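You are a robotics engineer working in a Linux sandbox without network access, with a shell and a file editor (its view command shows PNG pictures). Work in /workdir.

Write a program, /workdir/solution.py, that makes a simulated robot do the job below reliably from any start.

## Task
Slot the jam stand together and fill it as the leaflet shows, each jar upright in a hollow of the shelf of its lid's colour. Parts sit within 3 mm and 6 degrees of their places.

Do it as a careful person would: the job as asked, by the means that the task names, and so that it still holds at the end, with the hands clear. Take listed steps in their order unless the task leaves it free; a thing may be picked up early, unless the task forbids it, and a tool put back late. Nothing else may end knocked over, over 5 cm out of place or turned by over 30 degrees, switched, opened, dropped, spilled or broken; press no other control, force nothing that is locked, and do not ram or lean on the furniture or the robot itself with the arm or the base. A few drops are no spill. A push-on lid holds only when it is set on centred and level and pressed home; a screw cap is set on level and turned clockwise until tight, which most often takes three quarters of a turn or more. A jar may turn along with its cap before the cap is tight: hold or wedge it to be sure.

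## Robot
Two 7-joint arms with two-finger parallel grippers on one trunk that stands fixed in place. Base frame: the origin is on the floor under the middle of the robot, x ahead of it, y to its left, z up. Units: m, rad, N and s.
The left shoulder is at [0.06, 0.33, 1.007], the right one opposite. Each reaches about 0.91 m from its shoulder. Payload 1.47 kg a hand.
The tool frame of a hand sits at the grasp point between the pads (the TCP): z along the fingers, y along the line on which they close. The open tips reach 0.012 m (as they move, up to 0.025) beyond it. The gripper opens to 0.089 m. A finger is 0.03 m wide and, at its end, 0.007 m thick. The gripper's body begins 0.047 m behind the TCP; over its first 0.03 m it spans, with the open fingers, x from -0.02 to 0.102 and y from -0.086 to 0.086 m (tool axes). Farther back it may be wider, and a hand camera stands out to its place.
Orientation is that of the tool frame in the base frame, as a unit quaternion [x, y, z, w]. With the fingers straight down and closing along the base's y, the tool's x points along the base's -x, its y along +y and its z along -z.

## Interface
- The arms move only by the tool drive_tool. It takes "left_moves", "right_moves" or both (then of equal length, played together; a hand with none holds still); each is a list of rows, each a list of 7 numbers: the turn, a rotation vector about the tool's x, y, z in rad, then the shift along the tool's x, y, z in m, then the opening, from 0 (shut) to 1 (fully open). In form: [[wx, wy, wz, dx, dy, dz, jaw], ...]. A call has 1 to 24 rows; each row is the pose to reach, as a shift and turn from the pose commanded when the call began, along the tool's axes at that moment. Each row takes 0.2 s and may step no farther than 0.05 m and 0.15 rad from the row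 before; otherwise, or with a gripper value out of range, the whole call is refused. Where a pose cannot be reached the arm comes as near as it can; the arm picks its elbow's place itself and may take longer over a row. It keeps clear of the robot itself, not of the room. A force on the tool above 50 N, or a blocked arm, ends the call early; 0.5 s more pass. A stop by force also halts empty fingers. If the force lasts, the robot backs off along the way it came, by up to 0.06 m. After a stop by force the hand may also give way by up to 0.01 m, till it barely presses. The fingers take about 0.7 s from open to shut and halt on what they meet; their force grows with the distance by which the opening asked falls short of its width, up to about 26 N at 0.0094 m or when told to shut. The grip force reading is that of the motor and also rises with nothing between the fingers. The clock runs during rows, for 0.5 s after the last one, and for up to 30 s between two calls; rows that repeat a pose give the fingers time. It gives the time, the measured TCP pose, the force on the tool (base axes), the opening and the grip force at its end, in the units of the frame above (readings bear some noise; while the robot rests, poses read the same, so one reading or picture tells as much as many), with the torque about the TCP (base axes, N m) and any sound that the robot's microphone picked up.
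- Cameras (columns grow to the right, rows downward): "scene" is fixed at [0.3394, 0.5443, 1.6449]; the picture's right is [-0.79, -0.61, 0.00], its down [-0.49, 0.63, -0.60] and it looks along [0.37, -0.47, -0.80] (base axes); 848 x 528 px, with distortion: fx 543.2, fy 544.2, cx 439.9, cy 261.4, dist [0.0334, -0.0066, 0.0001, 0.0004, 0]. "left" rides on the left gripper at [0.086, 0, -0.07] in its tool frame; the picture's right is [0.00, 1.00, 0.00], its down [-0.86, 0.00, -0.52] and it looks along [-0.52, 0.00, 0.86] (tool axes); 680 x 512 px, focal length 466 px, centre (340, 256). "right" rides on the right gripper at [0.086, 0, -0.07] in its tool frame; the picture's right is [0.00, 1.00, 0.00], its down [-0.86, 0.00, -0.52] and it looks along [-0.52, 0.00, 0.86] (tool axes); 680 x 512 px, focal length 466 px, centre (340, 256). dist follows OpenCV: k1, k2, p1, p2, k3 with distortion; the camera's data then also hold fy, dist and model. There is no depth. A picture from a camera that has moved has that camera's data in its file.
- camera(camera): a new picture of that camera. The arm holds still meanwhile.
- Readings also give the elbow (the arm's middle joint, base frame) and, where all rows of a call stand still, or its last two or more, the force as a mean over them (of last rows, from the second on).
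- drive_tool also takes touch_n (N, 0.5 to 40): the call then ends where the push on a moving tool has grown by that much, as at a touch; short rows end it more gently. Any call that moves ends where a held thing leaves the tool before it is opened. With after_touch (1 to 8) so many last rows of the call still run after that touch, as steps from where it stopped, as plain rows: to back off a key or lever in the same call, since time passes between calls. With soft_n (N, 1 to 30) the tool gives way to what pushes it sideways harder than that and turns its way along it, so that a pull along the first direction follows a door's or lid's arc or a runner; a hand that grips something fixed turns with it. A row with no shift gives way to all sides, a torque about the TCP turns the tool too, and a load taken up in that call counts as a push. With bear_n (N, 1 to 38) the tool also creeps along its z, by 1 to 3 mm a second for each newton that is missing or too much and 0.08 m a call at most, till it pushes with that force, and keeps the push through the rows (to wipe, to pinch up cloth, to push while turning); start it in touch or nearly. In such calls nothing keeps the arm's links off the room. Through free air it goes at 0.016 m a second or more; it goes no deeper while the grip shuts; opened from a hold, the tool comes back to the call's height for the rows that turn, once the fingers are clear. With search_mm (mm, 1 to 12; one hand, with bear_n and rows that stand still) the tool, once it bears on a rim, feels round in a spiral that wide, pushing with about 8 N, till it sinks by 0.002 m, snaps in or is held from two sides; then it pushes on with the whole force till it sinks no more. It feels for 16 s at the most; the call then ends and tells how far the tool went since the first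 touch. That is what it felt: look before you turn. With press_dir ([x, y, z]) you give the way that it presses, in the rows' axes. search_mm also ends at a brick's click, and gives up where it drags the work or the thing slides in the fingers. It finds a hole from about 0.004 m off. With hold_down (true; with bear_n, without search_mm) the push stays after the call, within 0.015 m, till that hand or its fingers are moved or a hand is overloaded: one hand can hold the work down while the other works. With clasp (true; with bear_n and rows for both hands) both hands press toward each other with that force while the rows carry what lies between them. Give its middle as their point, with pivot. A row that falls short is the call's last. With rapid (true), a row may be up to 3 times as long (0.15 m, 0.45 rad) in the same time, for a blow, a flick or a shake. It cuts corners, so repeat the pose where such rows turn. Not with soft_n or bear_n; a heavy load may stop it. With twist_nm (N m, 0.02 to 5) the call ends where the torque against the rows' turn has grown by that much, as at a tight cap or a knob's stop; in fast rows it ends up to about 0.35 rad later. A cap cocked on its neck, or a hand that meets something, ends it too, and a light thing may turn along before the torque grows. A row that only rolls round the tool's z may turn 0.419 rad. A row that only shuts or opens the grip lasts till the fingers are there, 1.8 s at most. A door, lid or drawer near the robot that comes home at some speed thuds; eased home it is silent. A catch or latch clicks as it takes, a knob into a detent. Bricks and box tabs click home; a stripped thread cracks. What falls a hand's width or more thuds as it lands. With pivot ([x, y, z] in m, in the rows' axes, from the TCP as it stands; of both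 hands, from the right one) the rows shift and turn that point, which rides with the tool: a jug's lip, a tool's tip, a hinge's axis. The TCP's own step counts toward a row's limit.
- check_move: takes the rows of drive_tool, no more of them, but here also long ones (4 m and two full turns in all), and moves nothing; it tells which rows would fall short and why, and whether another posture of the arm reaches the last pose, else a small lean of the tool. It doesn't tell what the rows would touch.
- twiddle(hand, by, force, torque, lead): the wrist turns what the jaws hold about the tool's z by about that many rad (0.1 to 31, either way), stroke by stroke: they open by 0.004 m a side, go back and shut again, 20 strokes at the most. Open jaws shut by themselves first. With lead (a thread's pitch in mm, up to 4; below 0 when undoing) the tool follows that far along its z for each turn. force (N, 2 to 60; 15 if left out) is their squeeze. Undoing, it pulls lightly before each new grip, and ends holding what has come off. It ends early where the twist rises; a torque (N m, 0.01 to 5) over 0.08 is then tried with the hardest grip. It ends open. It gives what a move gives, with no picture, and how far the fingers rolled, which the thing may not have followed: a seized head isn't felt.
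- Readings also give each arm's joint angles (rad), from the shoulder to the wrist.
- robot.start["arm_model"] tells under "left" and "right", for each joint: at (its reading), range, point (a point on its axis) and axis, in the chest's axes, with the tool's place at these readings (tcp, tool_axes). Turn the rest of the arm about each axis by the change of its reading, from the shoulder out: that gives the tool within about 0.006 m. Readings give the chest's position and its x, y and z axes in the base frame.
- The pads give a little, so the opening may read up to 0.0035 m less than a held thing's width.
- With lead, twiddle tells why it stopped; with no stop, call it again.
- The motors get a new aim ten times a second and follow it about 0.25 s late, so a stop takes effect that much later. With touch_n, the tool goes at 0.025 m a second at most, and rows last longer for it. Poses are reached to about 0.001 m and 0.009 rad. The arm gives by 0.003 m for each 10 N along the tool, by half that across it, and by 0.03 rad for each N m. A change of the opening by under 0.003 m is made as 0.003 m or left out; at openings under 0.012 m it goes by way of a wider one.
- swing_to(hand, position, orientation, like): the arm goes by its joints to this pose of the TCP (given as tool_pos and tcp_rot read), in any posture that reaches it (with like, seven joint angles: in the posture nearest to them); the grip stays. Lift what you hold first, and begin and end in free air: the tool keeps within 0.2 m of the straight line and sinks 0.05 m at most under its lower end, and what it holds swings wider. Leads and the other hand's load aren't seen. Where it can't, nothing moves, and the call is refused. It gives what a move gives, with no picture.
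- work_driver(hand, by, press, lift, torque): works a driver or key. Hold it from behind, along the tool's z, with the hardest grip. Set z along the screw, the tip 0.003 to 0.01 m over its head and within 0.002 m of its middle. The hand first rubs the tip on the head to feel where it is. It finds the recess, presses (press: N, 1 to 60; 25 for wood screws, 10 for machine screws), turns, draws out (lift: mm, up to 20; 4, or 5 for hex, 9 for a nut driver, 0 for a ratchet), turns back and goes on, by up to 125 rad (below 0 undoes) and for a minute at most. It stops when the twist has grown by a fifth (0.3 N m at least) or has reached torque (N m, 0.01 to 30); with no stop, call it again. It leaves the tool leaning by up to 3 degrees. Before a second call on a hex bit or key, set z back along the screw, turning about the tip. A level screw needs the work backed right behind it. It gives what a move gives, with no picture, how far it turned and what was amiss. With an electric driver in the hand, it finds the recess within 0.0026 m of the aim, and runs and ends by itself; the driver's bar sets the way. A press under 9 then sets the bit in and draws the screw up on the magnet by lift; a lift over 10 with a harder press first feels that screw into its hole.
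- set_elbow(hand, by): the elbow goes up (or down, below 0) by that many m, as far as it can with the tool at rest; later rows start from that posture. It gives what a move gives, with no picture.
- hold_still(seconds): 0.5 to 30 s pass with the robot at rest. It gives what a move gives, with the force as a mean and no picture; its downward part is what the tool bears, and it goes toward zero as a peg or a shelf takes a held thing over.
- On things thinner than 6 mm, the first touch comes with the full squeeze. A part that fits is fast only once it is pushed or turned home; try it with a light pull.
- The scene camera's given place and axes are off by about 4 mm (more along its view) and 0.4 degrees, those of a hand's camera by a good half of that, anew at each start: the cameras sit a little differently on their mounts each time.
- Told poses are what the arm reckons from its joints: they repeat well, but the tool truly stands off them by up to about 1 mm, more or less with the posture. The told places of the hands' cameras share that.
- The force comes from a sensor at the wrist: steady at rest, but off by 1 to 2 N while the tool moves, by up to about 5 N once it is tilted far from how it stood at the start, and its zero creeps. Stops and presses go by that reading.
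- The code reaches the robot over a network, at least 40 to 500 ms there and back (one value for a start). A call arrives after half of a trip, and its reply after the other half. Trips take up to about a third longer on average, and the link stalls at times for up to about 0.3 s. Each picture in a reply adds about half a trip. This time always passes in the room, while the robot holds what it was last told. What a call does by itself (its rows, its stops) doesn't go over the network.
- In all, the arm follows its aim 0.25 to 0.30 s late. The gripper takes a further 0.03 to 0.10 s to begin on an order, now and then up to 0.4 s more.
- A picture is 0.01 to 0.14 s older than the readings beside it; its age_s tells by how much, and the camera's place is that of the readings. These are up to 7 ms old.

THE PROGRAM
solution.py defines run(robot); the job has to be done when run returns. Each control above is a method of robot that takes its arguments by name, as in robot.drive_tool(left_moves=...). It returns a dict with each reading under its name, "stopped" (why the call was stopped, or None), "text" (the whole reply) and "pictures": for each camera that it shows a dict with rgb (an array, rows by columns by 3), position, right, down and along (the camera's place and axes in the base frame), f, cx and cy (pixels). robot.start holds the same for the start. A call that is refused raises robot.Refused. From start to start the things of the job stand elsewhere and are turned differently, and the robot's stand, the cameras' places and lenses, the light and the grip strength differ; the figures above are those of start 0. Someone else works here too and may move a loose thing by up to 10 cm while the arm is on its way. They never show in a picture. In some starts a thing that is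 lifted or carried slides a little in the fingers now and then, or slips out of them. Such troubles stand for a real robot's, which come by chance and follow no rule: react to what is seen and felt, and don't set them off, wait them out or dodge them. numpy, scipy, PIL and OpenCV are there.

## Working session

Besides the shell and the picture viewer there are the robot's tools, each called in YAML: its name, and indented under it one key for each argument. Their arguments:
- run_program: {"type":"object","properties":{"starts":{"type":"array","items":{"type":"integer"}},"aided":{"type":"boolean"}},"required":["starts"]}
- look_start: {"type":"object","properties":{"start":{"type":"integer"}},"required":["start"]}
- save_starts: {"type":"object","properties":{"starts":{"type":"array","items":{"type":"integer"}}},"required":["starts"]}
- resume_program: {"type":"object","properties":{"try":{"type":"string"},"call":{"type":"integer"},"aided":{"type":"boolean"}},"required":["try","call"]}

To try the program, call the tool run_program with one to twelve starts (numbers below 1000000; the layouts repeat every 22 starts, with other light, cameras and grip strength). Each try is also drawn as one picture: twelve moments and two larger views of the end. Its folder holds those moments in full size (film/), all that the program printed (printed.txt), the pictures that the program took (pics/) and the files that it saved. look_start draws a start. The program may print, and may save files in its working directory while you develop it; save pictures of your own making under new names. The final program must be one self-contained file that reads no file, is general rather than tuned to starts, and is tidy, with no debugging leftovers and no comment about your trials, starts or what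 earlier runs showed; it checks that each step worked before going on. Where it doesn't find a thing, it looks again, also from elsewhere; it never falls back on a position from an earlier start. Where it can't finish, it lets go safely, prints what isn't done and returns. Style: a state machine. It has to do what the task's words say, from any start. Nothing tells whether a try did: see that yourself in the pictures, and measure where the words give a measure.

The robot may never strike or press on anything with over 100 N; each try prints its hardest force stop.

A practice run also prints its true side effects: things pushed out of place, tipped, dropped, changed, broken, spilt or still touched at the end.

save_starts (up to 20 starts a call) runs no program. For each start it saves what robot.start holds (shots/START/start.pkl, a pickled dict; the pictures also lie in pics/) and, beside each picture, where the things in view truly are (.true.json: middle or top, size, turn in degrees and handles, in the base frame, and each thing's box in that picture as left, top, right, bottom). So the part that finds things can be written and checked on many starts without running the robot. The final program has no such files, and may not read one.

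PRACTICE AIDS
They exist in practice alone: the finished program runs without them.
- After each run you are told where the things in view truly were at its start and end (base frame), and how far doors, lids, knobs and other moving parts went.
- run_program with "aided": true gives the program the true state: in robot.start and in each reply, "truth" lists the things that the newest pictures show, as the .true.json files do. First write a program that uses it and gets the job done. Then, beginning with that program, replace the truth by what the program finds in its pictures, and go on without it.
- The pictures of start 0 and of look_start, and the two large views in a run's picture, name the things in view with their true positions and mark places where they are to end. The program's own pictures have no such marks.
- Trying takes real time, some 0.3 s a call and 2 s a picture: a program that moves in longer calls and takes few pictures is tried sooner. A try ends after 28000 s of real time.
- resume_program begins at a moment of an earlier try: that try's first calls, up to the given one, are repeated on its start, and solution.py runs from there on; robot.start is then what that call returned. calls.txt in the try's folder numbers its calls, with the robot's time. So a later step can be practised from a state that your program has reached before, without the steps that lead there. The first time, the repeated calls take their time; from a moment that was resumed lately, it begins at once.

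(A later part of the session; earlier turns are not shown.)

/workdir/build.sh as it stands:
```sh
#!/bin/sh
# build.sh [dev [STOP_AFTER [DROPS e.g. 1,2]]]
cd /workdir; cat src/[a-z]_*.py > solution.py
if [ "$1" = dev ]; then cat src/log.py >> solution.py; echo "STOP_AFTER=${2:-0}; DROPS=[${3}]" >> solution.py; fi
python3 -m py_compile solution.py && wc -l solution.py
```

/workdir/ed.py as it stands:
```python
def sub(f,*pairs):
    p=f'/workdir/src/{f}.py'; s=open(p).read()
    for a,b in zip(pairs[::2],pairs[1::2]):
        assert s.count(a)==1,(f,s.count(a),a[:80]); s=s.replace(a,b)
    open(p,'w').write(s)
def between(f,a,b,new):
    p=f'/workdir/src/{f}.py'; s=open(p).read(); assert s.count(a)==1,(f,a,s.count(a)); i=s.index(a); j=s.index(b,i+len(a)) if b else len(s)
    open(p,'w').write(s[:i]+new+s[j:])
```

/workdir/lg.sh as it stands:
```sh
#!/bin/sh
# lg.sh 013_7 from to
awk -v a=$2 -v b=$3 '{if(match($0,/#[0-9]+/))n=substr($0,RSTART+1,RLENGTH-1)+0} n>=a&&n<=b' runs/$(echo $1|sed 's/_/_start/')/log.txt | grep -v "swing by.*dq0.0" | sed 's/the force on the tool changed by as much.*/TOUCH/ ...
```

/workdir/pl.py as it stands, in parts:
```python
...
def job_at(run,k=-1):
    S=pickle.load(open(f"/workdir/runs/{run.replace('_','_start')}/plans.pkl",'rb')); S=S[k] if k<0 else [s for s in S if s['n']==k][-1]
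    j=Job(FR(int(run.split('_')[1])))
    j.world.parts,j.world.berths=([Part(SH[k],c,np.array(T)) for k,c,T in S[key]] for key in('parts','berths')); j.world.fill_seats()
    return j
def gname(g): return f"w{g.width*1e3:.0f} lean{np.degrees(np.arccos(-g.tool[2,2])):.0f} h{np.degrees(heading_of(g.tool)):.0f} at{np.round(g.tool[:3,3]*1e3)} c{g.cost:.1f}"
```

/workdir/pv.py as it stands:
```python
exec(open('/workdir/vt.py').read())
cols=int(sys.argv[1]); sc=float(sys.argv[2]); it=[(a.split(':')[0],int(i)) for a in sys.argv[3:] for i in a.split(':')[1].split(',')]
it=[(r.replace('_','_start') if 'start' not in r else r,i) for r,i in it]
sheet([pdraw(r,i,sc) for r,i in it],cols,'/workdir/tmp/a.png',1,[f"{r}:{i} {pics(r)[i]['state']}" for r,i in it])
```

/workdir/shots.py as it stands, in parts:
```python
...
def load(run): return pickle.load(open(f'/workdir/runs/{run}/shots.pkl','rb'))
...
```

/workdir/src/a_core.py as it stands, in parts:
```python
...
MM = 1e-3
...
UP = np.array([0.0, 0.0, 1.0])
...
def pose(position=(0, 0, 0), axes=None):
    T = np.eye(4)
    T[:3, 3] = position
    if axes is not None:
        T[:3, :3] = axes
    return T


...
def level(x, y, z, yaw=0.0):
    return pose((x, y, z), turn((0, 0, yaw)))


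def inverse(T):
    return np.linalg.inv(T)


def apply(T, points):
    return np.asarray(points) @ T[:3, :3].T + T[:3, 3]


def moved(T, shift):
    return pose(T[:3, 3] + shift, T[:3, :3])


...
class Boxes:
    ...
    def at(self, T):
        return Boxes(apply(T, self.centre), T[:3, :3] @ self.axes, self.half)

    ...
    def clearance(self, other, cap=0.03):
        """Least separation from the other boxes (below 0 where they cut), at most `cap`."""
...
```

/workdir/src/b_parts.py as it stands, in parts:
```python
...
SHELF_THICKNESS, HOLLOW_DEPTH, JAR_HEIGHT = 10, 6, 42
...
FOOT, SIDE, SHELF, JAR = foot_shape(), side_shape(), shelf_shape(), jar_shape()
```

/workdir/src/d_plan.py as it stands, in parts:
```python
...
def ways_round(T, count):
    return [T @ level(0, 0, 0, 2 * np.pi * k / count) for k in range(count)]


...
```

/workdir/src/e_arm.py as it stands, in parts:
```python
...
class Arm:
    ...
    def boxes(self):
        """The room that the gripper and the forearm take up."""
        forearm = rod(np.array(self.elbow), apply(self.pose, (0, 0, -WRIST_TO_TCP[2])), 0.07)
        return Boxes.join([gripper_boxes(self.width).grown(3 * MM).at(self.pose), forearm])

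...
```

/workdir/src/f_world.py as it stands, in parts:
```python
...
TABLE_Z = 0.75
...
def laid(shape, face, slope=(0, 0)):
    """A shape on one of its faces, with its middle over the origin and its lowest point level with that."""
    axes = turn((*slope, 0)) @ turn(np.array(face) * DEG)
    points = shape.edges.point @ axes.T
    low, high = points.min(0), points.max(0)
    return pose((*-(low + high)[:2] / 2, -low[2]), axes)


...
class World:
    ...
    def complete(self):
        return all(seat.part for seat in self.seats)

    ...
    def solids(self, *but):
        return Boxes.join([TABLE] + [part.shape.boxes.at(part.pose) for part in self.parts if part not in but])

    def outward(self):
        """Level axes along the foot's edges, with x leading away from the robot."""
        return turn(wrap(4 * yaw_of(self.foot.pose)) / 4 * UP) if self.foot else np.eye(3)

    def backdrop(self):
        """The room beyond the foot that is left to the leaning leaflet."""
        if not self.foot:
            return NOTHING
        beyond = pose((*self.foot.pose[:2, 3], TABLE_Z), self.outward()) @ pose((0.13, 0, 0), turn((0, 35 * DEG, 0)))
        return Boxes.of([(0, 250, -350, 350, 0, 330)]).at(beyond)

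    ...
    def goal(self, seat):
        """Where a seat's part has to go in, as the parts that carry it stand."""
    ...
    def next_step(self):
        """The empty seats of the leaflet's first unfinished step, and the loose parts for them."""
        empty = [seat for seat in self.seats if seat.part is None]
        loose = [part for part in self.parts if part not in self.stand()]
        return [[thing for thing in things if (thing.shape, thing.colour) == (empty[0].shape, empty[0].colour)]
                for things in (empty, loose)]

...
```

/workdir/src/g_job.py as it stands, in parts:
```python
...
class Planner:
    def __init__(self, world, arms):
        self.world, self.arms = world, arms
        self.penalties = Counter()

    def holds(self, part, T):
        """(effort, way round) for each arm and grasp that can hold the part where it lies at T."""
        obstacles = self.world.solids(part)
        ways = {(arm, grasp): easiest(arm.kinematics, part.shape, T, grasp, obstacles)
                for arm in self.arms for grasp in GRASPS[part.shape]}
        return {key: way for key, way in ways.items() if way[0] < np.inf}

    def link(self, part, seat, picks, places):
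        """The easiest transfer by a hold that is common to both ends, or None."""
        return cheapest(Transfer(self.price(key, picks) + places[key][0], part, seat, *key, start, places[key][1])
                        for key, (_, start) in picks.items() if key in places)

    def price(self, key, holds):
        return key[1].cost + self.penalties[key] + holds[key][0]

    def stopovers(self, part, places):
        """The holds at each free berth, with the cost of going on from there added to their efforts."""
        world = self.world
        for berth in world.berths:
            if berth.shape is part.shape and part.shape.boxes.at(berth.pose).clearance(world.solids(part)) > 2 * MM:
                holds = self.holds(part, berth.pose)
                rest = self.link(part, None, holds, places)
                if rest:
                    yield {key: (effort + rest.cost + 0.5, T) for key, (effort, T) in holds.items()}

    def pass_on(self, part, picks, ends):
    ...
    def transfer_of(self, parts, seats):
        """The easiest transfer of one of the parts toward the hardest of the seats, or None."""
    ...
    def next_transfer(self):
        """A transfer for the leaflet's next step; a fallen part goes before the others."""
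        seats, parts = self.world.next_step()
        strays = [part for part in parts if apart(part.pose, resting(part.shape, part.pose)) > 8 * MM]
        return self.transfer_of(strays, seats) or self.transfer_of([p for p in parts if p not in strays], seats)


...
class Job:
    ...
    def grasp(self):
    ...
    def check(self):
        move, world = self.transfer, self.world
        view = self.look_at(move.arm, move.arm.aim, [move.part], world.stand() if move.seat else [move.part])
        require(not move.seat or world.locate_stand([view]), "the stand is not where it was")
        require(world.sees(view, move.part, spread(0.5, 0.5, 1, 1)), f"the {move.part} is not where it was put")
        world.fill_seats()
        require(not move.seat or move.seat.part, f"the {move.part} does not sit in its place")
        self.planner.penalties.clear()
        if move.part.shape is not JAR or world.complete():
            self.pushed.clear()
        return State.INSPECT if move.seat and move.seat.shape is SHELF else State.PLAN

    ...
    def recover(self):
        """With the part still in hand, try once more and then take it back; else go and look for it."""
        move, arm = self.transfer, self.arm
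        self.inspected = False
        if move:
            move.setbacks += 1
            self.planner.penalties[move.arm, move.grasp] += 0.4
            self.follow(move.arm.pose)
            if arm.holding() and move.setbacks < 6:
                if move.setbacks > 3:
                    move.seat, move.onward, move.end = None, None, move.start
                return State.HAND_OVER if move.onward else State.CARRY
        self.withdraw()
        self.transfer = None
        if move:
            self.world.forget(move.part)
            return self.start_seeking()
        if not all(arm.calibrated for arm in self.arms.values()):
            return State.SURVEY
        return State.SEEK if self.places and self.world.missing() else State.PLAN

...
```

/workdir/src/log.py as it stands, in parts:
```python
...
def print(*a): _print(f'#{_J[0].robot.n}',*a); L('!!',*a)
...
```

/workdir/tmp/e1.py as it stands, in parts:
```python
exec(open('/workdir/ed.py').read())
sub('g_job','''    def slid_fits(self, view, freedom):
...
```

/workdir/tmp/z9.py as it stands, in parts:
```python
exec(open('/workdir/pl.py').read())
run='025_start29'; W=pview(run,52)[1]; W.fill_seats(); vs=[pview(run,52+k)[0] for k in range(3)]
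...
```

```bash
cd /workdir && python3 pv.py 3 0.9 032_74:83,85,87 && sh lg.sh 032_81 261 318 | grep -vE "fit (stand|shelf|side|foot|jar)| swing " | cut -c1-150 | head -70
```

```text
  #261 SOUND ['heard: thud']
  #261 t473 r n53  at[566.7 -543.1 982.7] err[-92.2 -70.1 15.0] F[0.7 0.0 -0.1] w49.7 injected drop [-0.4 0.1 0.0 1.9 0.1 1.0 -0.5]
!! CARRY: the part left the fingers
RECOVER #261 t473
  #262 t475 r n2  at[566.7 -542.8 982.7] err[-0.1 0.2 -0.0] F[0.3 -0.1 -0.1] w27.6  
  #263 t476 r n3  at[567.0 -543.1 1061.7] err[0.2 -0.1 -1.0] F[0.3 -0.2 -0.6] w27.6  
     forget purple jar [568.6 -542.9 983.3]
SEEK #263 t476
  #264 t480 r n15  at[453.6 -628.4 994.7] err[-0.2 0.1 -0.6] F[0.2 0.0 -0.2] w88.9  [-0.6 -0.2 -0.3 2.3 1.1 0.8 -1.1]
  #265 pic 67 right
  #266 t484 r n14  at[460.5 -482.5 979.9] err[0.2 0.4 -0.3] F[0.5 -0.2 0.1] w88.9  [0.1 -0.4 -0.1 2.8 1.1 -0.4 -0.9]
  #267 pic 68 right
  #268 t486 r n4  at[460.2 -482.7 1099.9] err[-0.1 0.2 -0.1] F[0.5 -0.2 -0.1] w88.9  
  #270 t492 r n10  at[579.2 -406.9 999.3] err[0.1 0.1 -0.4] F[0.3 -0.3 -0.1] w88.9  [0.7 -0.0 -0.6 2.1 -0.9 0.9 0.9]
  #271 pic 69 right
     found purple jar at[549.3 -631.8 769.1] z[-17.3 98.5 0.6]
PLAN #271 t492
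  == purple jar right cost 1.0 lean 10 at[-2.1 -0.0 -0.3] w38 from[418.2 -617.2 797.9] to[658.5 -473.1 908.3] 
APPROACH #271 t492
  #273 t530 r n28  at[416.1 -616.6 907.6] err[-0.0 0.3 0.0] F[0.6 -0.4 0.0] w47.3  [0.8 -0.6 -1.4 2.3 -0.7 0.9 -0.2]
  #275 pic 70 right
  #276 t533 r n8  at[415.8 -617.0 839.1] err[-0.3 0.0 -0.4] F[0.0 -0.1 0.1] w47.3  
  #277 pic 71 right
GRASP #277 t533
  #278 t536 r n2 T3 at[416.3 -616.8 796.8] err[0.3 0.4 -0.7] F[0.3 0.1 -0.1] w47.3  
  #279 t537 r n2  at[416.3 -616.9 797.0] err[0.3 0.3 -0.5] F[0.5 0.1 0.1] w36.7  
  #280 pic 72 right
  #281 t539 r n1  at[416.4 -616.6 817.6] err[0.4 0.6 0.1] F[0.1 -0.1 -0.6] w36.7  
CARRY #281 t539
  #283 t550 r n45  at[660.2 -471.4 967.8] err[0.5 0.4 0.5] F[-0.2 0.2 -0.2] w36.7  [0.4 0.9 -1.1 1.1 0.6 1.6 1.8]
  #285 pic 73 right
  #286 t553 r n7  at[660.3 -471.4 926.0] err[0.1 0.6 -0.4] F[0.0 0.1 -0.4] w36.7  
SEAT #286 t553
  #287 t554 r n1 T3 at[660.0 -472.1 918.0] home[-0.2 -0.1 9.6] F[0.2 -0.1 -0.8] w36.7  
  #288 pic 74 right
  #289 t555 r n1  at[660.1 -472.1 916.8] home[0.1 0.4 8.5] F[0.4 -0.2 -0.6] w36.7  
  #290 t557 r n1 T3 at[660.1 -472.6 908.2] home[0.1 -0.1 -0.1] F[0.3 -0.3 0.2] w36.7  TOUCH
RELEASE #290 t557
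  #291 t558 r n2  at[660.1 -472.6 908.2] home[0.1 -0.1 -0.1] F[0.3 -0.1 -0.1] w46.9  
  #292 t559 r n1  at[660.0 -473.1 928.0] home[0.0 -0.6 19.7] F[0.5 -0.1 -0.1] w46.9  
  #293 t561 r n4  at[659.8 -472.4 1018.1] home[-0.2 0.1 109.8] F[0.4 -0.3 -0.5] w46.9  
CHECK #293 t561
  #294 t562 r n5  at[659.6 -472.8 1018.4] err[-0.4 -0.3 0.2] F[0.0 -0.2 0.0] w46.9  
  #296 pic 75 right
  off ja[-0.6 0.3 -0.1]
PLAN #296 t563
     forget purple jar [549.4 -631.9 768.8]
SEEK #296 t563
  #298 t575 r n38  at[436.5 -712.8 997.7] err[-0.3 0.2 -0.5] F[0.4 0.2 -0.2] w88.9  [1.6 0.0 -2.6 2.1 1.0 0.9 -0.9]
  #299 pic 76 right
  #300 t579 r n14  at[417.9 -555.5 981.6] err[0.4 0.1 0.3] F[0.0 -0.2 0.0] w88.9  [1.8 0.8 -2.2 2.8 2.2 0.4 -1.7]
  #301 pic 77 right
  #302 t580 r n4  at[417.3 -556.0 1100.2] err[-0.2 -0.4 0.2] F[0.2 -0.3 -0.1] w88.9  
  #304 t587 r n10  at[562.4 -492.0 997.1] err[0.1 -0.4 0.3] F[0.4 -0.1 -0.1] w88.9  [0.3 -0.0 -0.4 2.2 -1.1 0.8 1.0]
  #305 pic 78 right
     found purple jar at[549.2 -631.8 768.7] z[-17.8 98.4 0.9]
PLAN #305 t587
     forget purple jar [549.2 -631.8 768.6]
SEEK #305 t587
  #306 t616 r n21  at[436.4 -712.9 997.9] err[-0.2 0.1 -0.3] F[0.4 -0.2 -0.3] w88.9  [0.7 -0.8 -1.5 2.2 -0.2 0.6 -0.1]
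  #307 pic 79 right
  #308 t620 r n14  at[416.7 -555.3 981.8] err[-0.6 0.3 0.5] F[0.5 -0.3 0.2] w88.9  [-0.6 -0.4 -0.0 3.0 -0.2 -0.5 0.1]
  #309 pic 80 right
  #310 t622 r n4  at[416.9 -555.0 1100.7] err[-0.4 0.6 0.7] F[0.3 0.0 -0.1] w88.9  
  #312 t626 r n10  at[561.7 -492.0 995.8] err[-0.3 -0.5 -1.0] F[0.1 -0.2 -0.1] w88.9  [0.2 -0.1 -0.3 2.2 -1.1 0.8 1.0]
  #313 pic 81 right
     found purple jar at[549.3 -631.9 768.5] z[-17.8 98.4 0.9]
PLAN #313 t626
     forget purple jar [549.3 -631.9 768.4]
FINISH #313 t626
```

View /workdir/tmp/a.png

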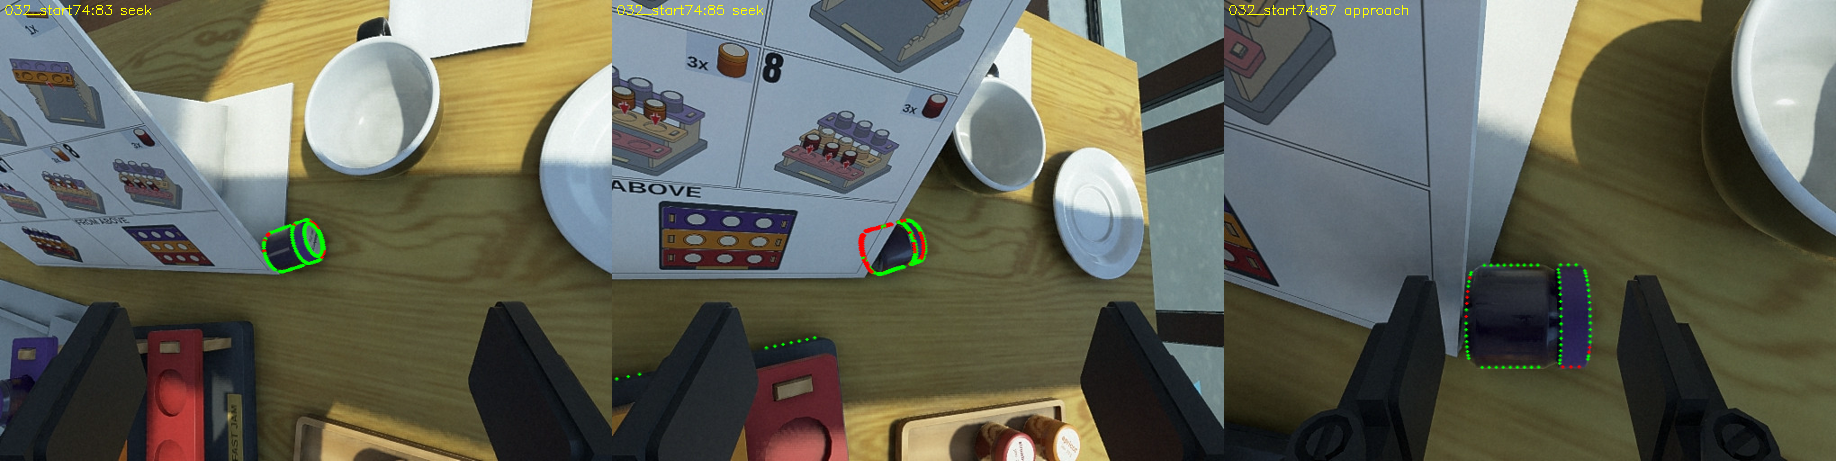

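```bash
cd /workdir && sed -n 130,242p src/d_plan.py; cat pl.py; python3 pv.py 3 0.9 032_81:76,77,78
```

```text
PUSHES = {SIDE: list(pushes([(0, STEP_Y[c], STEP_Z[c] + STEM + CROWN) for c in ("purple", "red")], 0.5, 4.5)),
          SHELF: list(pushes([(x, 0, 0) for x in HOLLOW_X[::2]], HOLLOW_DEPTH, 110))}


def skew(tool):
    """How far a pushing hand is from standing upright and square to the part."""
    return 1 + tool[2, 2] + abs(tool[0, 1] * tool[1, 1])


def way_out(tool):
    """The steepest direction along the pads: the way to come and go without brushing what they grip."""
    way = UP - tool[2, 1] * tool[:3, 1]
    return way / np.linalg.norm(way)


def effort(kinematics, tool, opening, obstacles):
    """How hard and how tight it is to come down to a tool pose; infinite where it can't be done."""
    if tool[2, 2] > -0.2 or abs(wrap(heading_of(tool) - kinematics.bearing(tool[:3, 3]))) > 2.6:
        return np.inf
    low, high = kinematics.best(tool), kinematics.best(moved(tool, 0.025 * UP))
    if low is None or high is None:
        return np.inf
    strain, _, elbow, wrist = low
    hand = gripper_boxes(opening)
    room = min(hand.at(moved(tool, rise * way_out(tool))).clearance(obstacles, 8 * MM) for rise in (0, 0.025, 0.06))
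    arm = Boxes.join([rod(elbow, wrist, 0.05), rod(wrist, apply(tool, (0, 0, -0.2)), 0.05)])
    if room < 0.8 * MM or arm.clearance(obstacles) < 5 * MM:
        return np.inf
    return max(strain, high[0]) + 1.5 * MM / room + 2 * tool[2, 1] ** 2


def ways_round(T, count):
    return [T @ level(0, 0, 0, 2 * np.pi * k / count) for k in range(count)]


def easiest(kinematics, shape, T, grasp, obstacles):
    """(effort, pose) for the easiest of the ways round in which a shape can be taken to lie at T."""
    ways = ways_round(T, SYMMETRY[shape])
    return min(((effort(kinematics, P @ grasp.tool, grasp.opening, obstacles), P) for P in ways),
               key=lambda way: way[0])


SWING_HEIGHT = 1.1
STAND_BACK = 0.11


def backed(tool, distance):
    return tool @ pose((0, 0, -distance))


def leave_room(grasps, way):
    """Whether two hands can hold a part at once, the second that way round, and each can draw back from it."""
    a, b = (gripper_boxes(grasp.opening) for grasp in grasps)
    return all(a.at(backed(grasps[0].tool, p)).clearance(b.at(way @ backed(grasps[1].tool, q))) > 7 * MM
               for p, q in ((0, 0), (0.03, 0), (0, 0.03), (0.07, 0), (0, 0.07)))


def meeting(arms, tools, place):
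    """(strain, pose) for a part that two arms hold over a place, from their own sides, by tools in its frame."""
    across = UP[[0, 2, 1]] * np.sign(arms[1].shoulder[1])
    facing = Rotation.align_vectors([across], [tools[0][:3, 2] - tools[1][:3, 2]])[0].as_matrix()
    best = np.inf, None
    for roll in np.arange(0, 360, 15) * DEG:
        T = pose((*place, SWING_HEIGHT + 0.06), turn(roll * across) @ facing) @ pose(-(tools[0] + tools[1])[:3, 3] / 2)
        stops = [(arm, T @ backed(tool, back)) for arm, tool in zip(arms, tools) for back in (0, STAND_BACK)]
        postures = [arm.best(stop) if stop[2, 3] > SWING_HEIGHT else None for arm, stop in stops]
        if all(postures):
            best = min(best, (sum(posture[0] for posture in postures) / 2, T), key=lambda way: way[0])
    return best


# ---------------------------------------------------------------- routes

def route(kinematics, start, goal, body, obstacles, room):
    """Poses that lead up, across and down, as low as leaves the body room; the wrist never winds up."""
    ends = start, goal
    away = [wrap(heading_of(T) - kinematics.bearing(T[:3, 3])) for T in ends]
    leans = [pose(axes=turn(-heading_of(T) * UP) @ T[:3, :3]) for T in ends]

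    def on_the_way(share, z):
        place = np.append(start[:2, 3] + share * (goal[:2, 3] - start[:2, 3]), z)
        heading = kinematics.bearing(place) + away[0] + share * (away[1] - away[0])
        return kinematics.within_reach(level(*place, heading) @ blend(*leans, share))

    count = 2 + int(np.linalg.norm(goal[:2, 3] - start[:2, 3]) / 0.02 + abs(away[1] - away[0]) / 0.15)
    for height in max(start[2, 3], goal[2, 3]) + np.arange(0, 0.2, 0.015):
        across = [on_the_way(share, height) for share in np.linspace(0, 1, count)]
        if all(body.at(T).clearance(obstacles, room) >= room for T in across):
            break
    up = [on_the_way(0, z) for z in np.arange(start[2, 3] + 0.02, height, 0.02)]
    down = [on_the_way(1, z) for z in np.arange(height - 0.02, goal[2, 3], -0.02)]
    return [*up, across[0], *across, across[-1], *down, goal]


CAMERA_PLACE = np.array([0.085, 0.0, -0.07])
CAMERA_PITCH = 31 * DEG
CLEAR_OF_TRUNK = 0.19


def viewpoint(kinematics, target, offset, heading, obstacles):
    """A tool pose from which the camera looks at the target, from as near that offset as there is room."""
    bearing = kinematics.bearing(target)
    for back in sorted(np.arange(-0.2, 0.6, 0.04), key=abs):
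        sight = offset - apply(level(0, 0, 0, bearing), (back, 0, 0))
        slant = Rotation.from_quat([*np.cross(UP, sight), np.linalg.norm(sight) + sight[2]]).as_matrix()
        axes = slant @ hand_down(bearing + heading, CAMERA_PITCH)
        tool = pose(target + sight - axes @ CAMERA_PLACE, axes)
        posture = tool[0, 3] > CLEAR_OF_TRUNK and kinematics.best(tool)
        if posture and posture[0] < 0.6 and gripper_boxes(FULL_OPENING).at(tool).clearance(obstacles) > 0.02:
            return tool
    return None
exec(open('/workdir/vt.py').read())
class FR:
    class Refused(Exception): pass
    def __init__(s,n): s.start=pickle.load(open(f'/workdir/shots/{n%22}/start.pkl','rb'))
def job_at(run,k=-1):
    S=pickle.load(open(f"/workdir/runs/{run.replace('_','_start')}/plans.pkl",'rb')); S=S[k] if k<0 else [s for s in S if s['n']==k][-1]
    j=Job(FR(int(run.split('_')[1])))
    j.world.parts,j.world.berths=([Part(SH[k],c,np.array(T)) for k,c,T in S[key]] for key in('parts','berths')); j.world.fill_seats()
    return j
def gname(g): return f"w{g.width*1e3:.0f} lean{np.degrees(np.arccos(-g.tool[2,2])):.0f} h{np.degrees(heading_of(g.tool)):.0f} at{np.round(g.tool[:3,3]*1e3)} c{g.cost:.1f}"
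```

View /workdir/tmp/a.png

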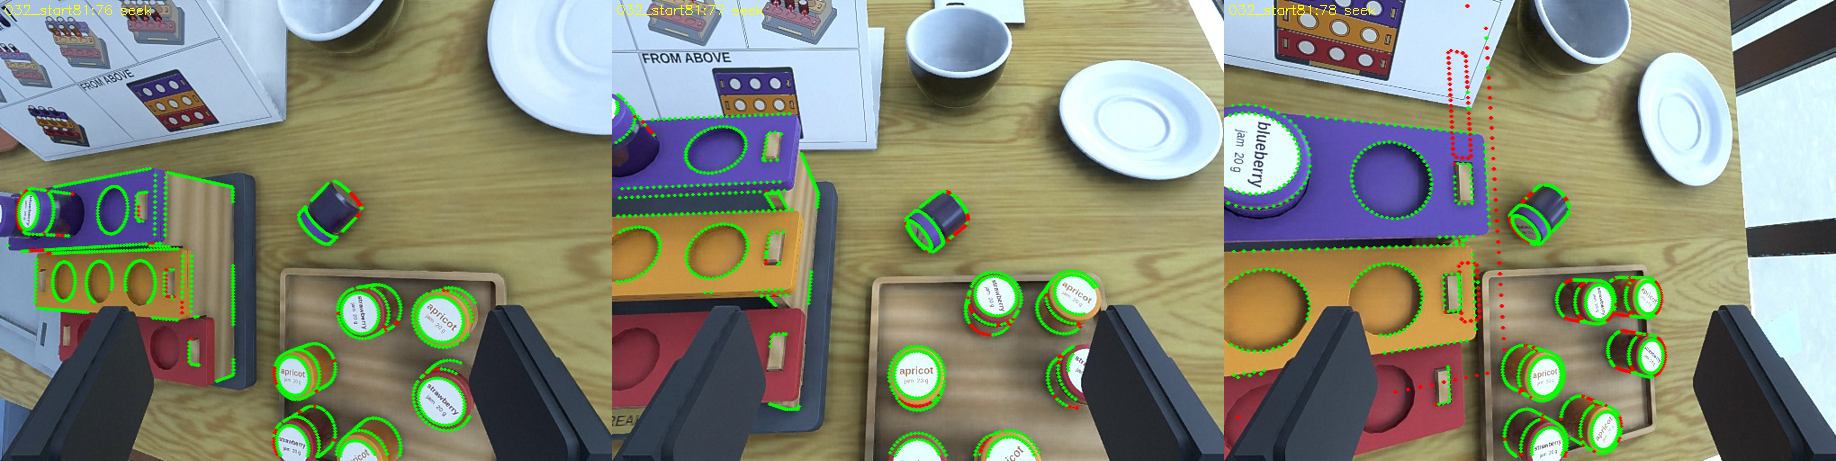

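```bash
cd /workdir && cat > tmp/lj.py <<'E'
exec(open('/workdir/pl.py').read())
runs={}
for f in sorted(glob.glob('runs/0[234]*/plans.pkl')):
    r=f.split('/')[1].replace('start','')
    if r[:3] in('027','028','036','042','026'): runs[int(r[4:])%22]=r
half=int(sys.argv[1]); only=eval(sys.argv[2]) if len(sys.argv)>2 else None
for lay,r in sorted(runs.items()):
    if lay%2!=half: continue
    SS=pickle.load(open(f"/workdir/runs/{r.replace('_','_start')}/plans.pkl",'rb'))
    for k in range(4):
        if only and (lay,k) not in only: continue
        g=np.random.default_rng(lay*10+k)
        while True:
            j=job_at(r,-int(g.integers(3,11))); W=j.world
            if not W.complete() and W.next_step()[0][0].shape is JAR and W.next_step()[1]: break
        seats,parts=W.next_step(); p=parts[0]; a=p.pose[:2,3]; b=W.goal(seats[0])[:2,3]
        while True:
            xy=a+g.uniform()*(b-a)+g.normal(size=2)*.09
            T=level(*xy,TABLE_Z,g.uniform(0,6.28))@laid(JAR,(90,0,0))
            if JAR.boxes.at(moved(T,3*MM*UP)).clearance(W.solids(p))>0.5*MM and xy[0]>.25 and JAR.boxes.at(moved(T,.03*UP)).clearance(W.backdrop())>0: break
        p.pose=T; t0=time.time(); t=j.planner.transfer_of([p],seats)
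        print(lay,k,np.round(xy,2),'%.0fs'%(time.time()-t0),'NONE picks %d'%len(j.planner.holds(p,T)) if not t else f"{t.cost:.1f} {t.arm.hand} {'seat' if t.seat else 'pass' if t.onward else 'relay'}",flush=True)
E
(timeout 570 python3 tmp/lj.py 0 > tmp/lj0.txt 2>&1 & timeout 570 python3 tmp/lj.py 1 > tmp/lj1.txt 2>&1; wait); cat tmp/lj0.txt tmp/lj1.txt | awk '{printf "%s; ", $0} NR%3==0{print ""}'
```

```text
0 0 [ 0.74 -0.23] 2s 2.9 right seat; 0 1 [ 0.66 -0.2 ] 3s 6.1 right pass; 0 2 [ 0.65 -0.45] 2s 4.0 right pass; 
0 3 [ 0.51 -0.21] 2s 2.5 left seat; 2 0 [ 0.5  -0.22] 4s 4.0 right pass; 2 1 [ 0.26 -0.12] 16s 2.5 left seat; 
2 2 [0.48 0.1 ] 12s 4.0 right pass; 2 3 [ 0.34 -0.42] 6s 2.5 left seat; 4 0 [0.52 0.12] 7s 2.5 right seat; 
4 1 [ 0.56 -0.25] 10s 4.5 right pass; 4 2 [ 0.58 -0.22] 6s 4.6 right pass; 4 3 [ 0.5 -0.3] 8s 4.5 right pass; 
6 0 [ 0.58 -0.17] 10s 2.5 right seat; 6 1 [ 0.52 -0.18] 5s 4.7 right pass; 6 2 [ 0.53 -0.23] 4s 2.7 right seat; 
6 3 [ 0.4  -0.03] 5s 4.4 left pass; 8 0 [ 0.74 -0.21] 3s 2.5 right seat; 8 1 [ 0.53 -0.17] 5s 4.7 right pass; 
8 2 [ 0.7  -0.18] 8s 5.1 right pass; 8 3 [ 0.64 -0.19] 8s 4.6 right pass; 10 0 [ 0.7  -0.56] 2s NONE picks 15; 
10 1 [ 0.75 -0.1 ] 12s 4.9 right pass; 10 2 [ 0.7  -0.46] 3s 7.2 right pass; 10 3 [ 0.49 -0.46] 6s 5.1 right pass; 
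12 0 [ 0.55 -0.29] 12s 2.5 right seat; 12 1 [ 0.57 -0.29] 13s 2.5 right seat; 12 2 [ 0.39 -0.25] 3s 2.5 right seat; 
12 3 [ 0.71 -0.32] 5s 4.7 right pass; 14 0 [0.47 0.05] 9s 2.5 right seat; 14 1 [ 0.46 -0.57] 4s 2.7 right seat; 
14 2 [ 0.44 -0.1 ] 6s 4.6 left pass; 14 3 [0.64 0.02] 4s 2.5 left seat; 16 0 [ 0.47 -0.16] 5s 2.6 left seat; 
16 1 [ 0.74 -0.25] 4s 4.4 right pass; 16 2 [ 0.63 -0.21] 6s 3.0 right seat; 16 3 [ 0.51 -0.26] 4s 4.6 left pass; 
18 0 [ 0.4  -0.32] 10s 4.5 left pass; 18 1 [ 0.33 -0.57] 9s 6.3 right pass; 18 2 [ 0.53 -0.64] 2s 3.0 right seat; 
18 3 [ 0.71 -0.3 ] 3s NONE picks 8; 20 0 [ 0.59 -0.46] 4s 2.6 right seat; 20 1 [ 0.43 -0.34] 11s 2.5 left seat; 
20 2 [ 0.52 -0.35] 8s 4.6 right pass; 20 3 [ 0.54 -0.05] 10s 2.5 left seat; 1 0 [ 0.61 -0.16] 3s 4.0 right pass; 
1 1 [ 0.51 -0.23] 11s 3.6 right relay; 1 2 [ 0.45 -0.29] 8s 2.6 right seat; 1 3 [ 0.62 -0.19] 5s 4.4 right pass; 
3 0 [0.48 0.1 ] 5s 2.8 left seat; 3 1 [ 0.68 -0.26] 4s 4.6 right pass; 3 2 [ 0.61 -0.37] 2s 3.9 right relay; 
3 3 [ 0.73 -0.17] 2s 4.6 right pass; 5 0 [ 0.71 -0.33] 2s 4.6 right pass; 5 1 [ 0.5 -0.3] 3s 2.5 right seat; 
5 2 [ 0.47 -0.19] 4s 4.1 left pass; 5 3 [ 0.74 -0.31] 2s 4.6 right pass; 7 0 [ 0.68 -0.15] 9s 4.5 right pass; 
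7 1 [ 0.74 -0.13] 4s 4.4 right pass; 7 2 [ 0.73 -0.12] 3s 3.2 right seat; 7 3 [ 0.72 -0.14] 2s 4.5 right pass; 
9 0 [ 0.75 -0.19] 5s 5.0 right pass; 9 1 [ 0.78 -0.33] 5s 5.0 right pass; 9 2 [ 0.6  -0.37] 10s 2.5 right seat; 
9 3 [ 0.58 -0.2 ] 2s 2.6 right seat; 11 0 [ 0.53 -0.45] 4s 3.7 right relay; 11 1 [ 0.51 -0.45] 13s 2.7 right seat; 
11 2 [ 0.4  -0.41] 8s 3.3 right seat; 11 3 [ 0.49 -0.6 ] 9s 3.9 right relay; 13 0 [ 0.56 -0.22] 9s 4.1 right pass; 
13 1 [ 0.77 -0.3 ] 3s 2.7 right seat; 13 2 [ 0.53 -0.22] 2s 4.0 right pass; 13 3 [ 0.55 -0.15] 7s 4.5 right pass; 
15 0 [ 0.66 -0.26] 6s NONE picks 8; 15 1 [ 0.41 -0.39] 8s 2.6 right seat; 15 2 [ 0.57 -0.68] 8s 3.0 right seat; 
15 3 [ 0.63 -0.3 ] 8s NONE picks 8; 17 0 [0.54 0.3 ] 9s 2.5 left seat; 17 1 [0.48 0.01] 11s 4.5 left pass; 
17 2 [ 0.49 -0.23] 11s 3.0 right seat; 17 3 [ 0.65 -0.26] 11s 4.0 right pass; 19 0 [ 0.46 -0.39] 13s 2.5 left seat; 
19 1 [ 0.55 -0.47] 5s 2.8 right seat; 19 2 [ 0.46 -0.39] 2s 2.7 right seat; 19 3 [ 0.57 -0.3 ] 10s 4.7 right pass; 
21 0 [ 0.52 -0.3 ] 12s 2.5 right seat; 21 1 [ 0.48 -0.2 ] 10s 4.5 right pass; 21 2 [ 0.73 -0.32] 5s 4.7 right pass; 
21 3 [0.67 0.04] 9s 4.7 left pass; 
```

```bash
cd /workdir && cat > tmp/e2.py <<'E'
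exec(open('/workdir/ed.py').read())
sub('g_job','''        """The holds at each free berth, with the cost of going on from there added to their efforts."""
        world = self.world
        for berth in world.berths:
            if berth.shape is part.shape and part.shape.boxes.at(berth.pose).clearance(world.solids(part)) > 2 * MM:
                holds = self.holds(part, berth.pose)
                rest = self.link(part, None, holds, places)
                if rest:
                    yield {key: (effort + rest.cost + 0.5, T) for key, (effort, T) in holds.items()}
''','''        """The holds at each free berth, with the cost of going on from there added to their efforts."""
        for berth in self.world.free_berths(part):
            holds = self.holds(part, berth)
            rest = self.link(part, None, holds, places)
            if rest:
                yield {key: (effort + rest.cost + 0.5, T) for key, (effort, T) in holds.items()}
''','''            self.planner.penalties[move.arm, move.grasp] += 0.4
''','''            self.planner.failures[move.arm, move.grasp] += 1
''','''        return key[1].cost + self.penalties[key] + holds[key][0]
''','''        return key[1].cost + 0.4 * self.failures[key] ** 3 + holds[key][0]
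''','''        self.penalties = Counter()
''','''        self.failures = Counter()
''','''        self.planner.penalties.clear()
''','''        self.planner.failures.clear()
''')
sub('f_world','''    def outward(self):
''','''    def free_berths(self, part):
        """Poses in which a part can be set down: where its like stood or, for a lying jar, turned on the spot."""
        poses = [berth.pose for berth in self.berths if berth.shape is part.shape]
        if part.shape is JAR and abs(part.pose[2, 2]) < 0.1:
            middle = pose(apply(part.pose, -JAR_HEIGHT / 2 * MM * UP))
            poses += [turned @ inverse(middle) @ part.pose for turned in ways_round(middle, 6)[1:]]
        return [T for T in poses if part.shape.boxes.at(moved(T, 5 * MM * UP)).clearance(self.solids(part)) > 2 * MM]

    def outward(self):
''')
E
python3 tmp/e2.py; cp tmp/lj0.txt tmp/lj0_old.txt; cp tmp/lj1.txt tmp/lj1_old.txt
(timeout 570 python3 tmp/lj.py 0 "[(10,0),(18,3),(0,1),(0,2),(2,0),(4,1),(4,2),(8,1),(8,2),(10,2),(12,3),(14,2)]" > tmp/lj0.txt 2>&1 & timeout 570 python3 tmp/lj.py 1 "[(15,0),(15,3),(1,0),(1,3),(3,1),(3,3),(5,0),(7,1),(9,0),(9,1),(21,3)]" > tmp/lj1.txt 2>&1; wait); cat tmp/lj0.txt tmp/lj1.txt | awk '{printf "%s; ", $0} NR%3==0{print ""}'
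cat > tmp/lj2.py <<'E'
exec(open('/workdir/pl.py').read())
j=job_at('032_81',296); t=j.planner.next_transfer(); print(t and (t.cost,gname(t.grasp),t.seat,t.onward,t.end[:3,2:].T))
j=job_at('032_74',356)
for k in range(4):
    t=j.planner.next_transfer(); print(t and (t.cost,gname(t.grasp),bool(t.seat),bool(t.onward),t.end[:3,2:].T,(t.start@t.grasp.tool)[:3,2]))
    j.planner.failures[t.arm,t.grasp]+=1
E
python3 tmp/lj2.py
```

```text
0 1 [ 0.66 -0.2 ] 5s 6.1 right pass; 0 2 [ 0.65 -0.45] 3s 4.0 right pass; 2 0 [ 0.5  -0.22] 6s 4.0 right pass; 
4 1 [ 0.56 -0.25] 18s 4.5 right pass; 4 2 [ 0.58 -0.22] 9s 4.6 right pass; 8 1 [ 0.53 -0.17] 8s 4.7 right pass; 
8 2 [ 0.7  -0.18] 14s 5.1 right pass; 10 0 [ 0.7  -0.56] 3s 6.0 right relay; 10 2 [ 0.7  -0.46] 5s 7.2 right pass; 
12 3 [ 0.71 -0.32] 6s 4.7 right pass; 14 2 [ 0.44 -0.1 ] 9s 4.6 left pass; 18 3 [ 0.71 -0.3 ] 6s 5.6 right relay; 
1 0 [ 0.61 -0.16] 6s 4.0 right pass; 1 3 [ 0.62 -0.19] 9s 4.4 right pass; 3 1 [ 0.68 -0.26] 5s 4.6 right pass; 
3 3 [ 0.73 -0.17] 3s 4.6 right pass; 5 0 [ 0.71 -0.33] 2s 4.6 right pass; 7 1 [ 0.74 -0.13] 7s 4.4 right pass; 
9 0 [ 0.75 -0.19] 8s 5.0 right pass; 9 1 [ 0.78 -0.33] 7s 5.0 right pass; 15 0 [ 0.66 -0.26] 10s 5.7 right relay; 
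15 3 [ 0.63 -0.3 ] 9s NONE picks 8; 21 3 [0.67 0.04] 13s 4.7 left pass; (np.float64(5.467573997482929), 'w38 lean100 h0 at[18. -0. -9.] c2.0', None, None, array([[-0.94,  0.34,  0.01],
       [ 0.53, -0.65,  0.77]]))
(np.float64(4.635678417138252), 'w42 lean90 h45 at[-20.   0. -21.] c2.5', False, True, array([[-0.49,  0.77,  0.41],
       [ 0.55, -0.03,  1.16]]), array([ 0.58,  0.29, -0.76]))
(np.float64(5.035678417138252), 'w42 lean90 h45 at[-20.   0. -21.] c2.5', False, True, array([[-0.49,  0.77,  0.41],
       [ 0.55, -0.03,  1.16]]), array([ 0.58,  0.29, -0.76]))
(np.float64(7.8356784171382525), 'w42 lean90 h45 at[-20.   0. -21.] c2.5', False, True, array([[-0.49,  0.77,  0.41],
       [ 0.55, -0.03,  1.16]]), array([ 0.58,  0.29, -0.76]))
(np.float64(15.435678417138254), 'w42 lean90 h45 at[-20.   0. -21.] c2.5', False, True, array([[-0.49,  0.77,  0.41],
       [ 0.55, -0.03,  1.16]]), array([ 0.58,  0.29, -0.76]))
```

```bash
cd /workdir; cat res.sh; sh res.sh 032_81 296 8
```

```text
#!/bin/sh
# res.sh 017_13 151 [STOP_AFTER [DROPS]] : dev build that resumes the world state logged at that call
./build.sh dev $3 $4
python3 - $1 $2 <<'P' >> solution.py
import pickle,sys
S=pickle.load(open(f"/workdir/runs/{sys.argv[1].replace('_','_start',1)}/plans.pkl",'rb'))
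print('RESUME=',repr([s for s in S if s['n']==int(sys.argv[2])][-1]))
P
2196 solution.py
```

resume_program:
  try: "032_start81"
  call: 296
  aided: true

```text
start 81: the program ran to its end; ended at 650 s after 58 calls; force stops 0; side effects: none; picture: runs/043_start81/film.png
truly, at the start (base frame, m): slate foot middle [0.605, -0.444, 0.76], turned -120.0 degrees; stepped side middle [0.7, -0.241, 0.815], turned -131.0 degrees; stepped side middle [0.671, -0.275, 0.815], turned -131.0 degrees; red jar shelf middle [0.809, -0.113, 0.768], turned -41.0 degrees; red jam jar middle [0.402, -0.54, 0.776], turned -121.0 degrees; red jam jar middle [0.389, -0.667, 0.776], turned -161.0 degrees; red jam jar middle [0.465, -0.645, 0.776], turned 159.0 degrees; orange jar shelf middle [0.866, -0.047, 0.768], turned -41.0 degrees; orange jam jar middle [0.372, -0.59, 0.776], turned -81.0 degrees; orange jam jar middle [0.448, -0.568, 0.776], turned -121.0 degrees; orange jam jar middle [0.435, -0.695, 0.776], turned -161.0 degrees; purple jar shelf middle [0.752, -0.18, 0.768], turned -41.0 degrees; purple jam jar middle [0.342, -0.639, 0.776], turned -41.0 degrees; purple jam jar middle [0.418, -0.618, 0.776], turned -81.0 degrees; purple jam jar middle [0.495, -0.596, 0.776], turned -121.0 degrees; rimmed jar board middle [0.418, -0.618, 0.756], turned -121.0 degrees
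truly, at the end (base frame, m): slate foot middle [0.605, -0.444, 0.76], turned -120.0 degrees; stepped side middle [0.653, -0.361, 0.816], turned -120.0 degrees; stepped side middle [0.558, -0.527, 0.817], turned -120.0 degrees; red jar shelf middle [0.552, -0.414, 0.811], turned -120.0 degrees; red jam jar middle [0.402, -0.54, 0.776], turned -121.0 degrees; red jam jar middle [0.389, -0.667, 0.776], turned -161.0 degrees; red jam jar middle [0.465, -0.645, 0.776], turned 159.0 degrees; orange jar shelf middle [0.605, -0.444, 0.839], turned -120.0 degrees; orange jam jar middle [0.373, -0.589, 0.776], turned -81.0 degrees; orange jam jar middle [0.448, -0.568, 0.776], turned -121.0 degrees; orange jam jar middle [0.435, -0.695, 0.776], turned -161.0 degrees; purple jar shelf middle [0.659, -0.474, 0.867], turned -119.0 degrees; purple jam jar middle [0.687, -0.424, 0.887], turned -56.0 degrees; purple jam jar middle [0.658, -0.475, 0.887], turned 145.0 degrees; purple jam jar middle [0.63, -0.525, 0.887], turned -115.0 degrees; rimmed jar board middle [0.418, -0.618, 0.756], turned -121.0 degrees
#55 Not done: still to be put in: orange jar, orange jar, orange jar, red jar, red jar, red jar
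#56 t 650.0 MB 132
```

```bash
cd /workdir && ./build.sh && mkdir -p old/src_044 && cp src/*.py old/src_044/ && awk 'length>120{print FILENAME": "FNR}' solution.py; python3 - <<'E'
import ast,re,collections
s=open('/workdir/solution.py').read(); t=ast.parse(s)
names=collections.Counter(re.findall(r'[A-Za-z_]\w*',s))
defs=set()
for n in ast.walk(t):
    if isinstance(n,(ast.FunctionDef,ast.ClassDef)): defs.add(n.name)
    if isinstance(n,ast.Name) and isinstance(n.ctx,ast.Store): defs.add(n.id)
    if isinstance(n,ast.Attribute) and isinstance(n.ctx,ast.Store): defs.add(n.attr)
    if isinstance(n,ast.alias): defs.add(n.asname or n.name)
print([d for d in defs if names[d]<2])
E
grep -nE "truth|open\(|pickle|debug|trial|start [0-9]" solution.py; sed -n 1,40p solution.py
```

```text
2092 solution.py
['check', 'finish', 'seek', 'press', '__str__', 'inspect', 'survey', 'recover', 'hand_over', 'approach', 'gauge', 'release', 'plan']
695:    best, choice, trials = np.zeros(places.shape[:2], np.float32), np.zeros(places.shape[:2], int), []
700:            choice[score > best] = len(trials)
702:            trials.append(turning @ attitude)
706:        poses.append(level(*places[peak], 0) @ trials[choice[peak]])
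"""Slots the jam stand together and fills it: sides, then shelves from the top down, then jars by colour.

The hand cameras find and measure the parts by fitting edge models of them. A planner picks the arm and
the grasp for each part, and the state machine `Job` takes it, seats it by feel, checks the result,
trues up the stand, and searches anew for whatever has been moved or has slipped out of the fingers.
"""
import contextlib
import copy
import itertools
from collections import Counter
from dataclasses import dataclass, replace
from enum import Enum, auto

import cv2
import numpy as np
from scipy.spatial.transform import Rotation

MM = 1e-3
DEG = np.pi / 180
UP = np.array([0.0, 0.0, 1.0])


# ---------------------------------------------------------------- poses (4 x 4)

def pose(position=(0, 0, 0), axes=None):
    T = np.eye(4)
    T[:3, 3] = position
    if axes is not None:
        T[:3, :3] = axes
    return T


def turn(vector):
    return Rotation.from_rotvec(vector).as_matrix()


def level(x, y, z, yaw=0.0):
    return pose((x, y, z), turn((0, 0, yaw)))
```

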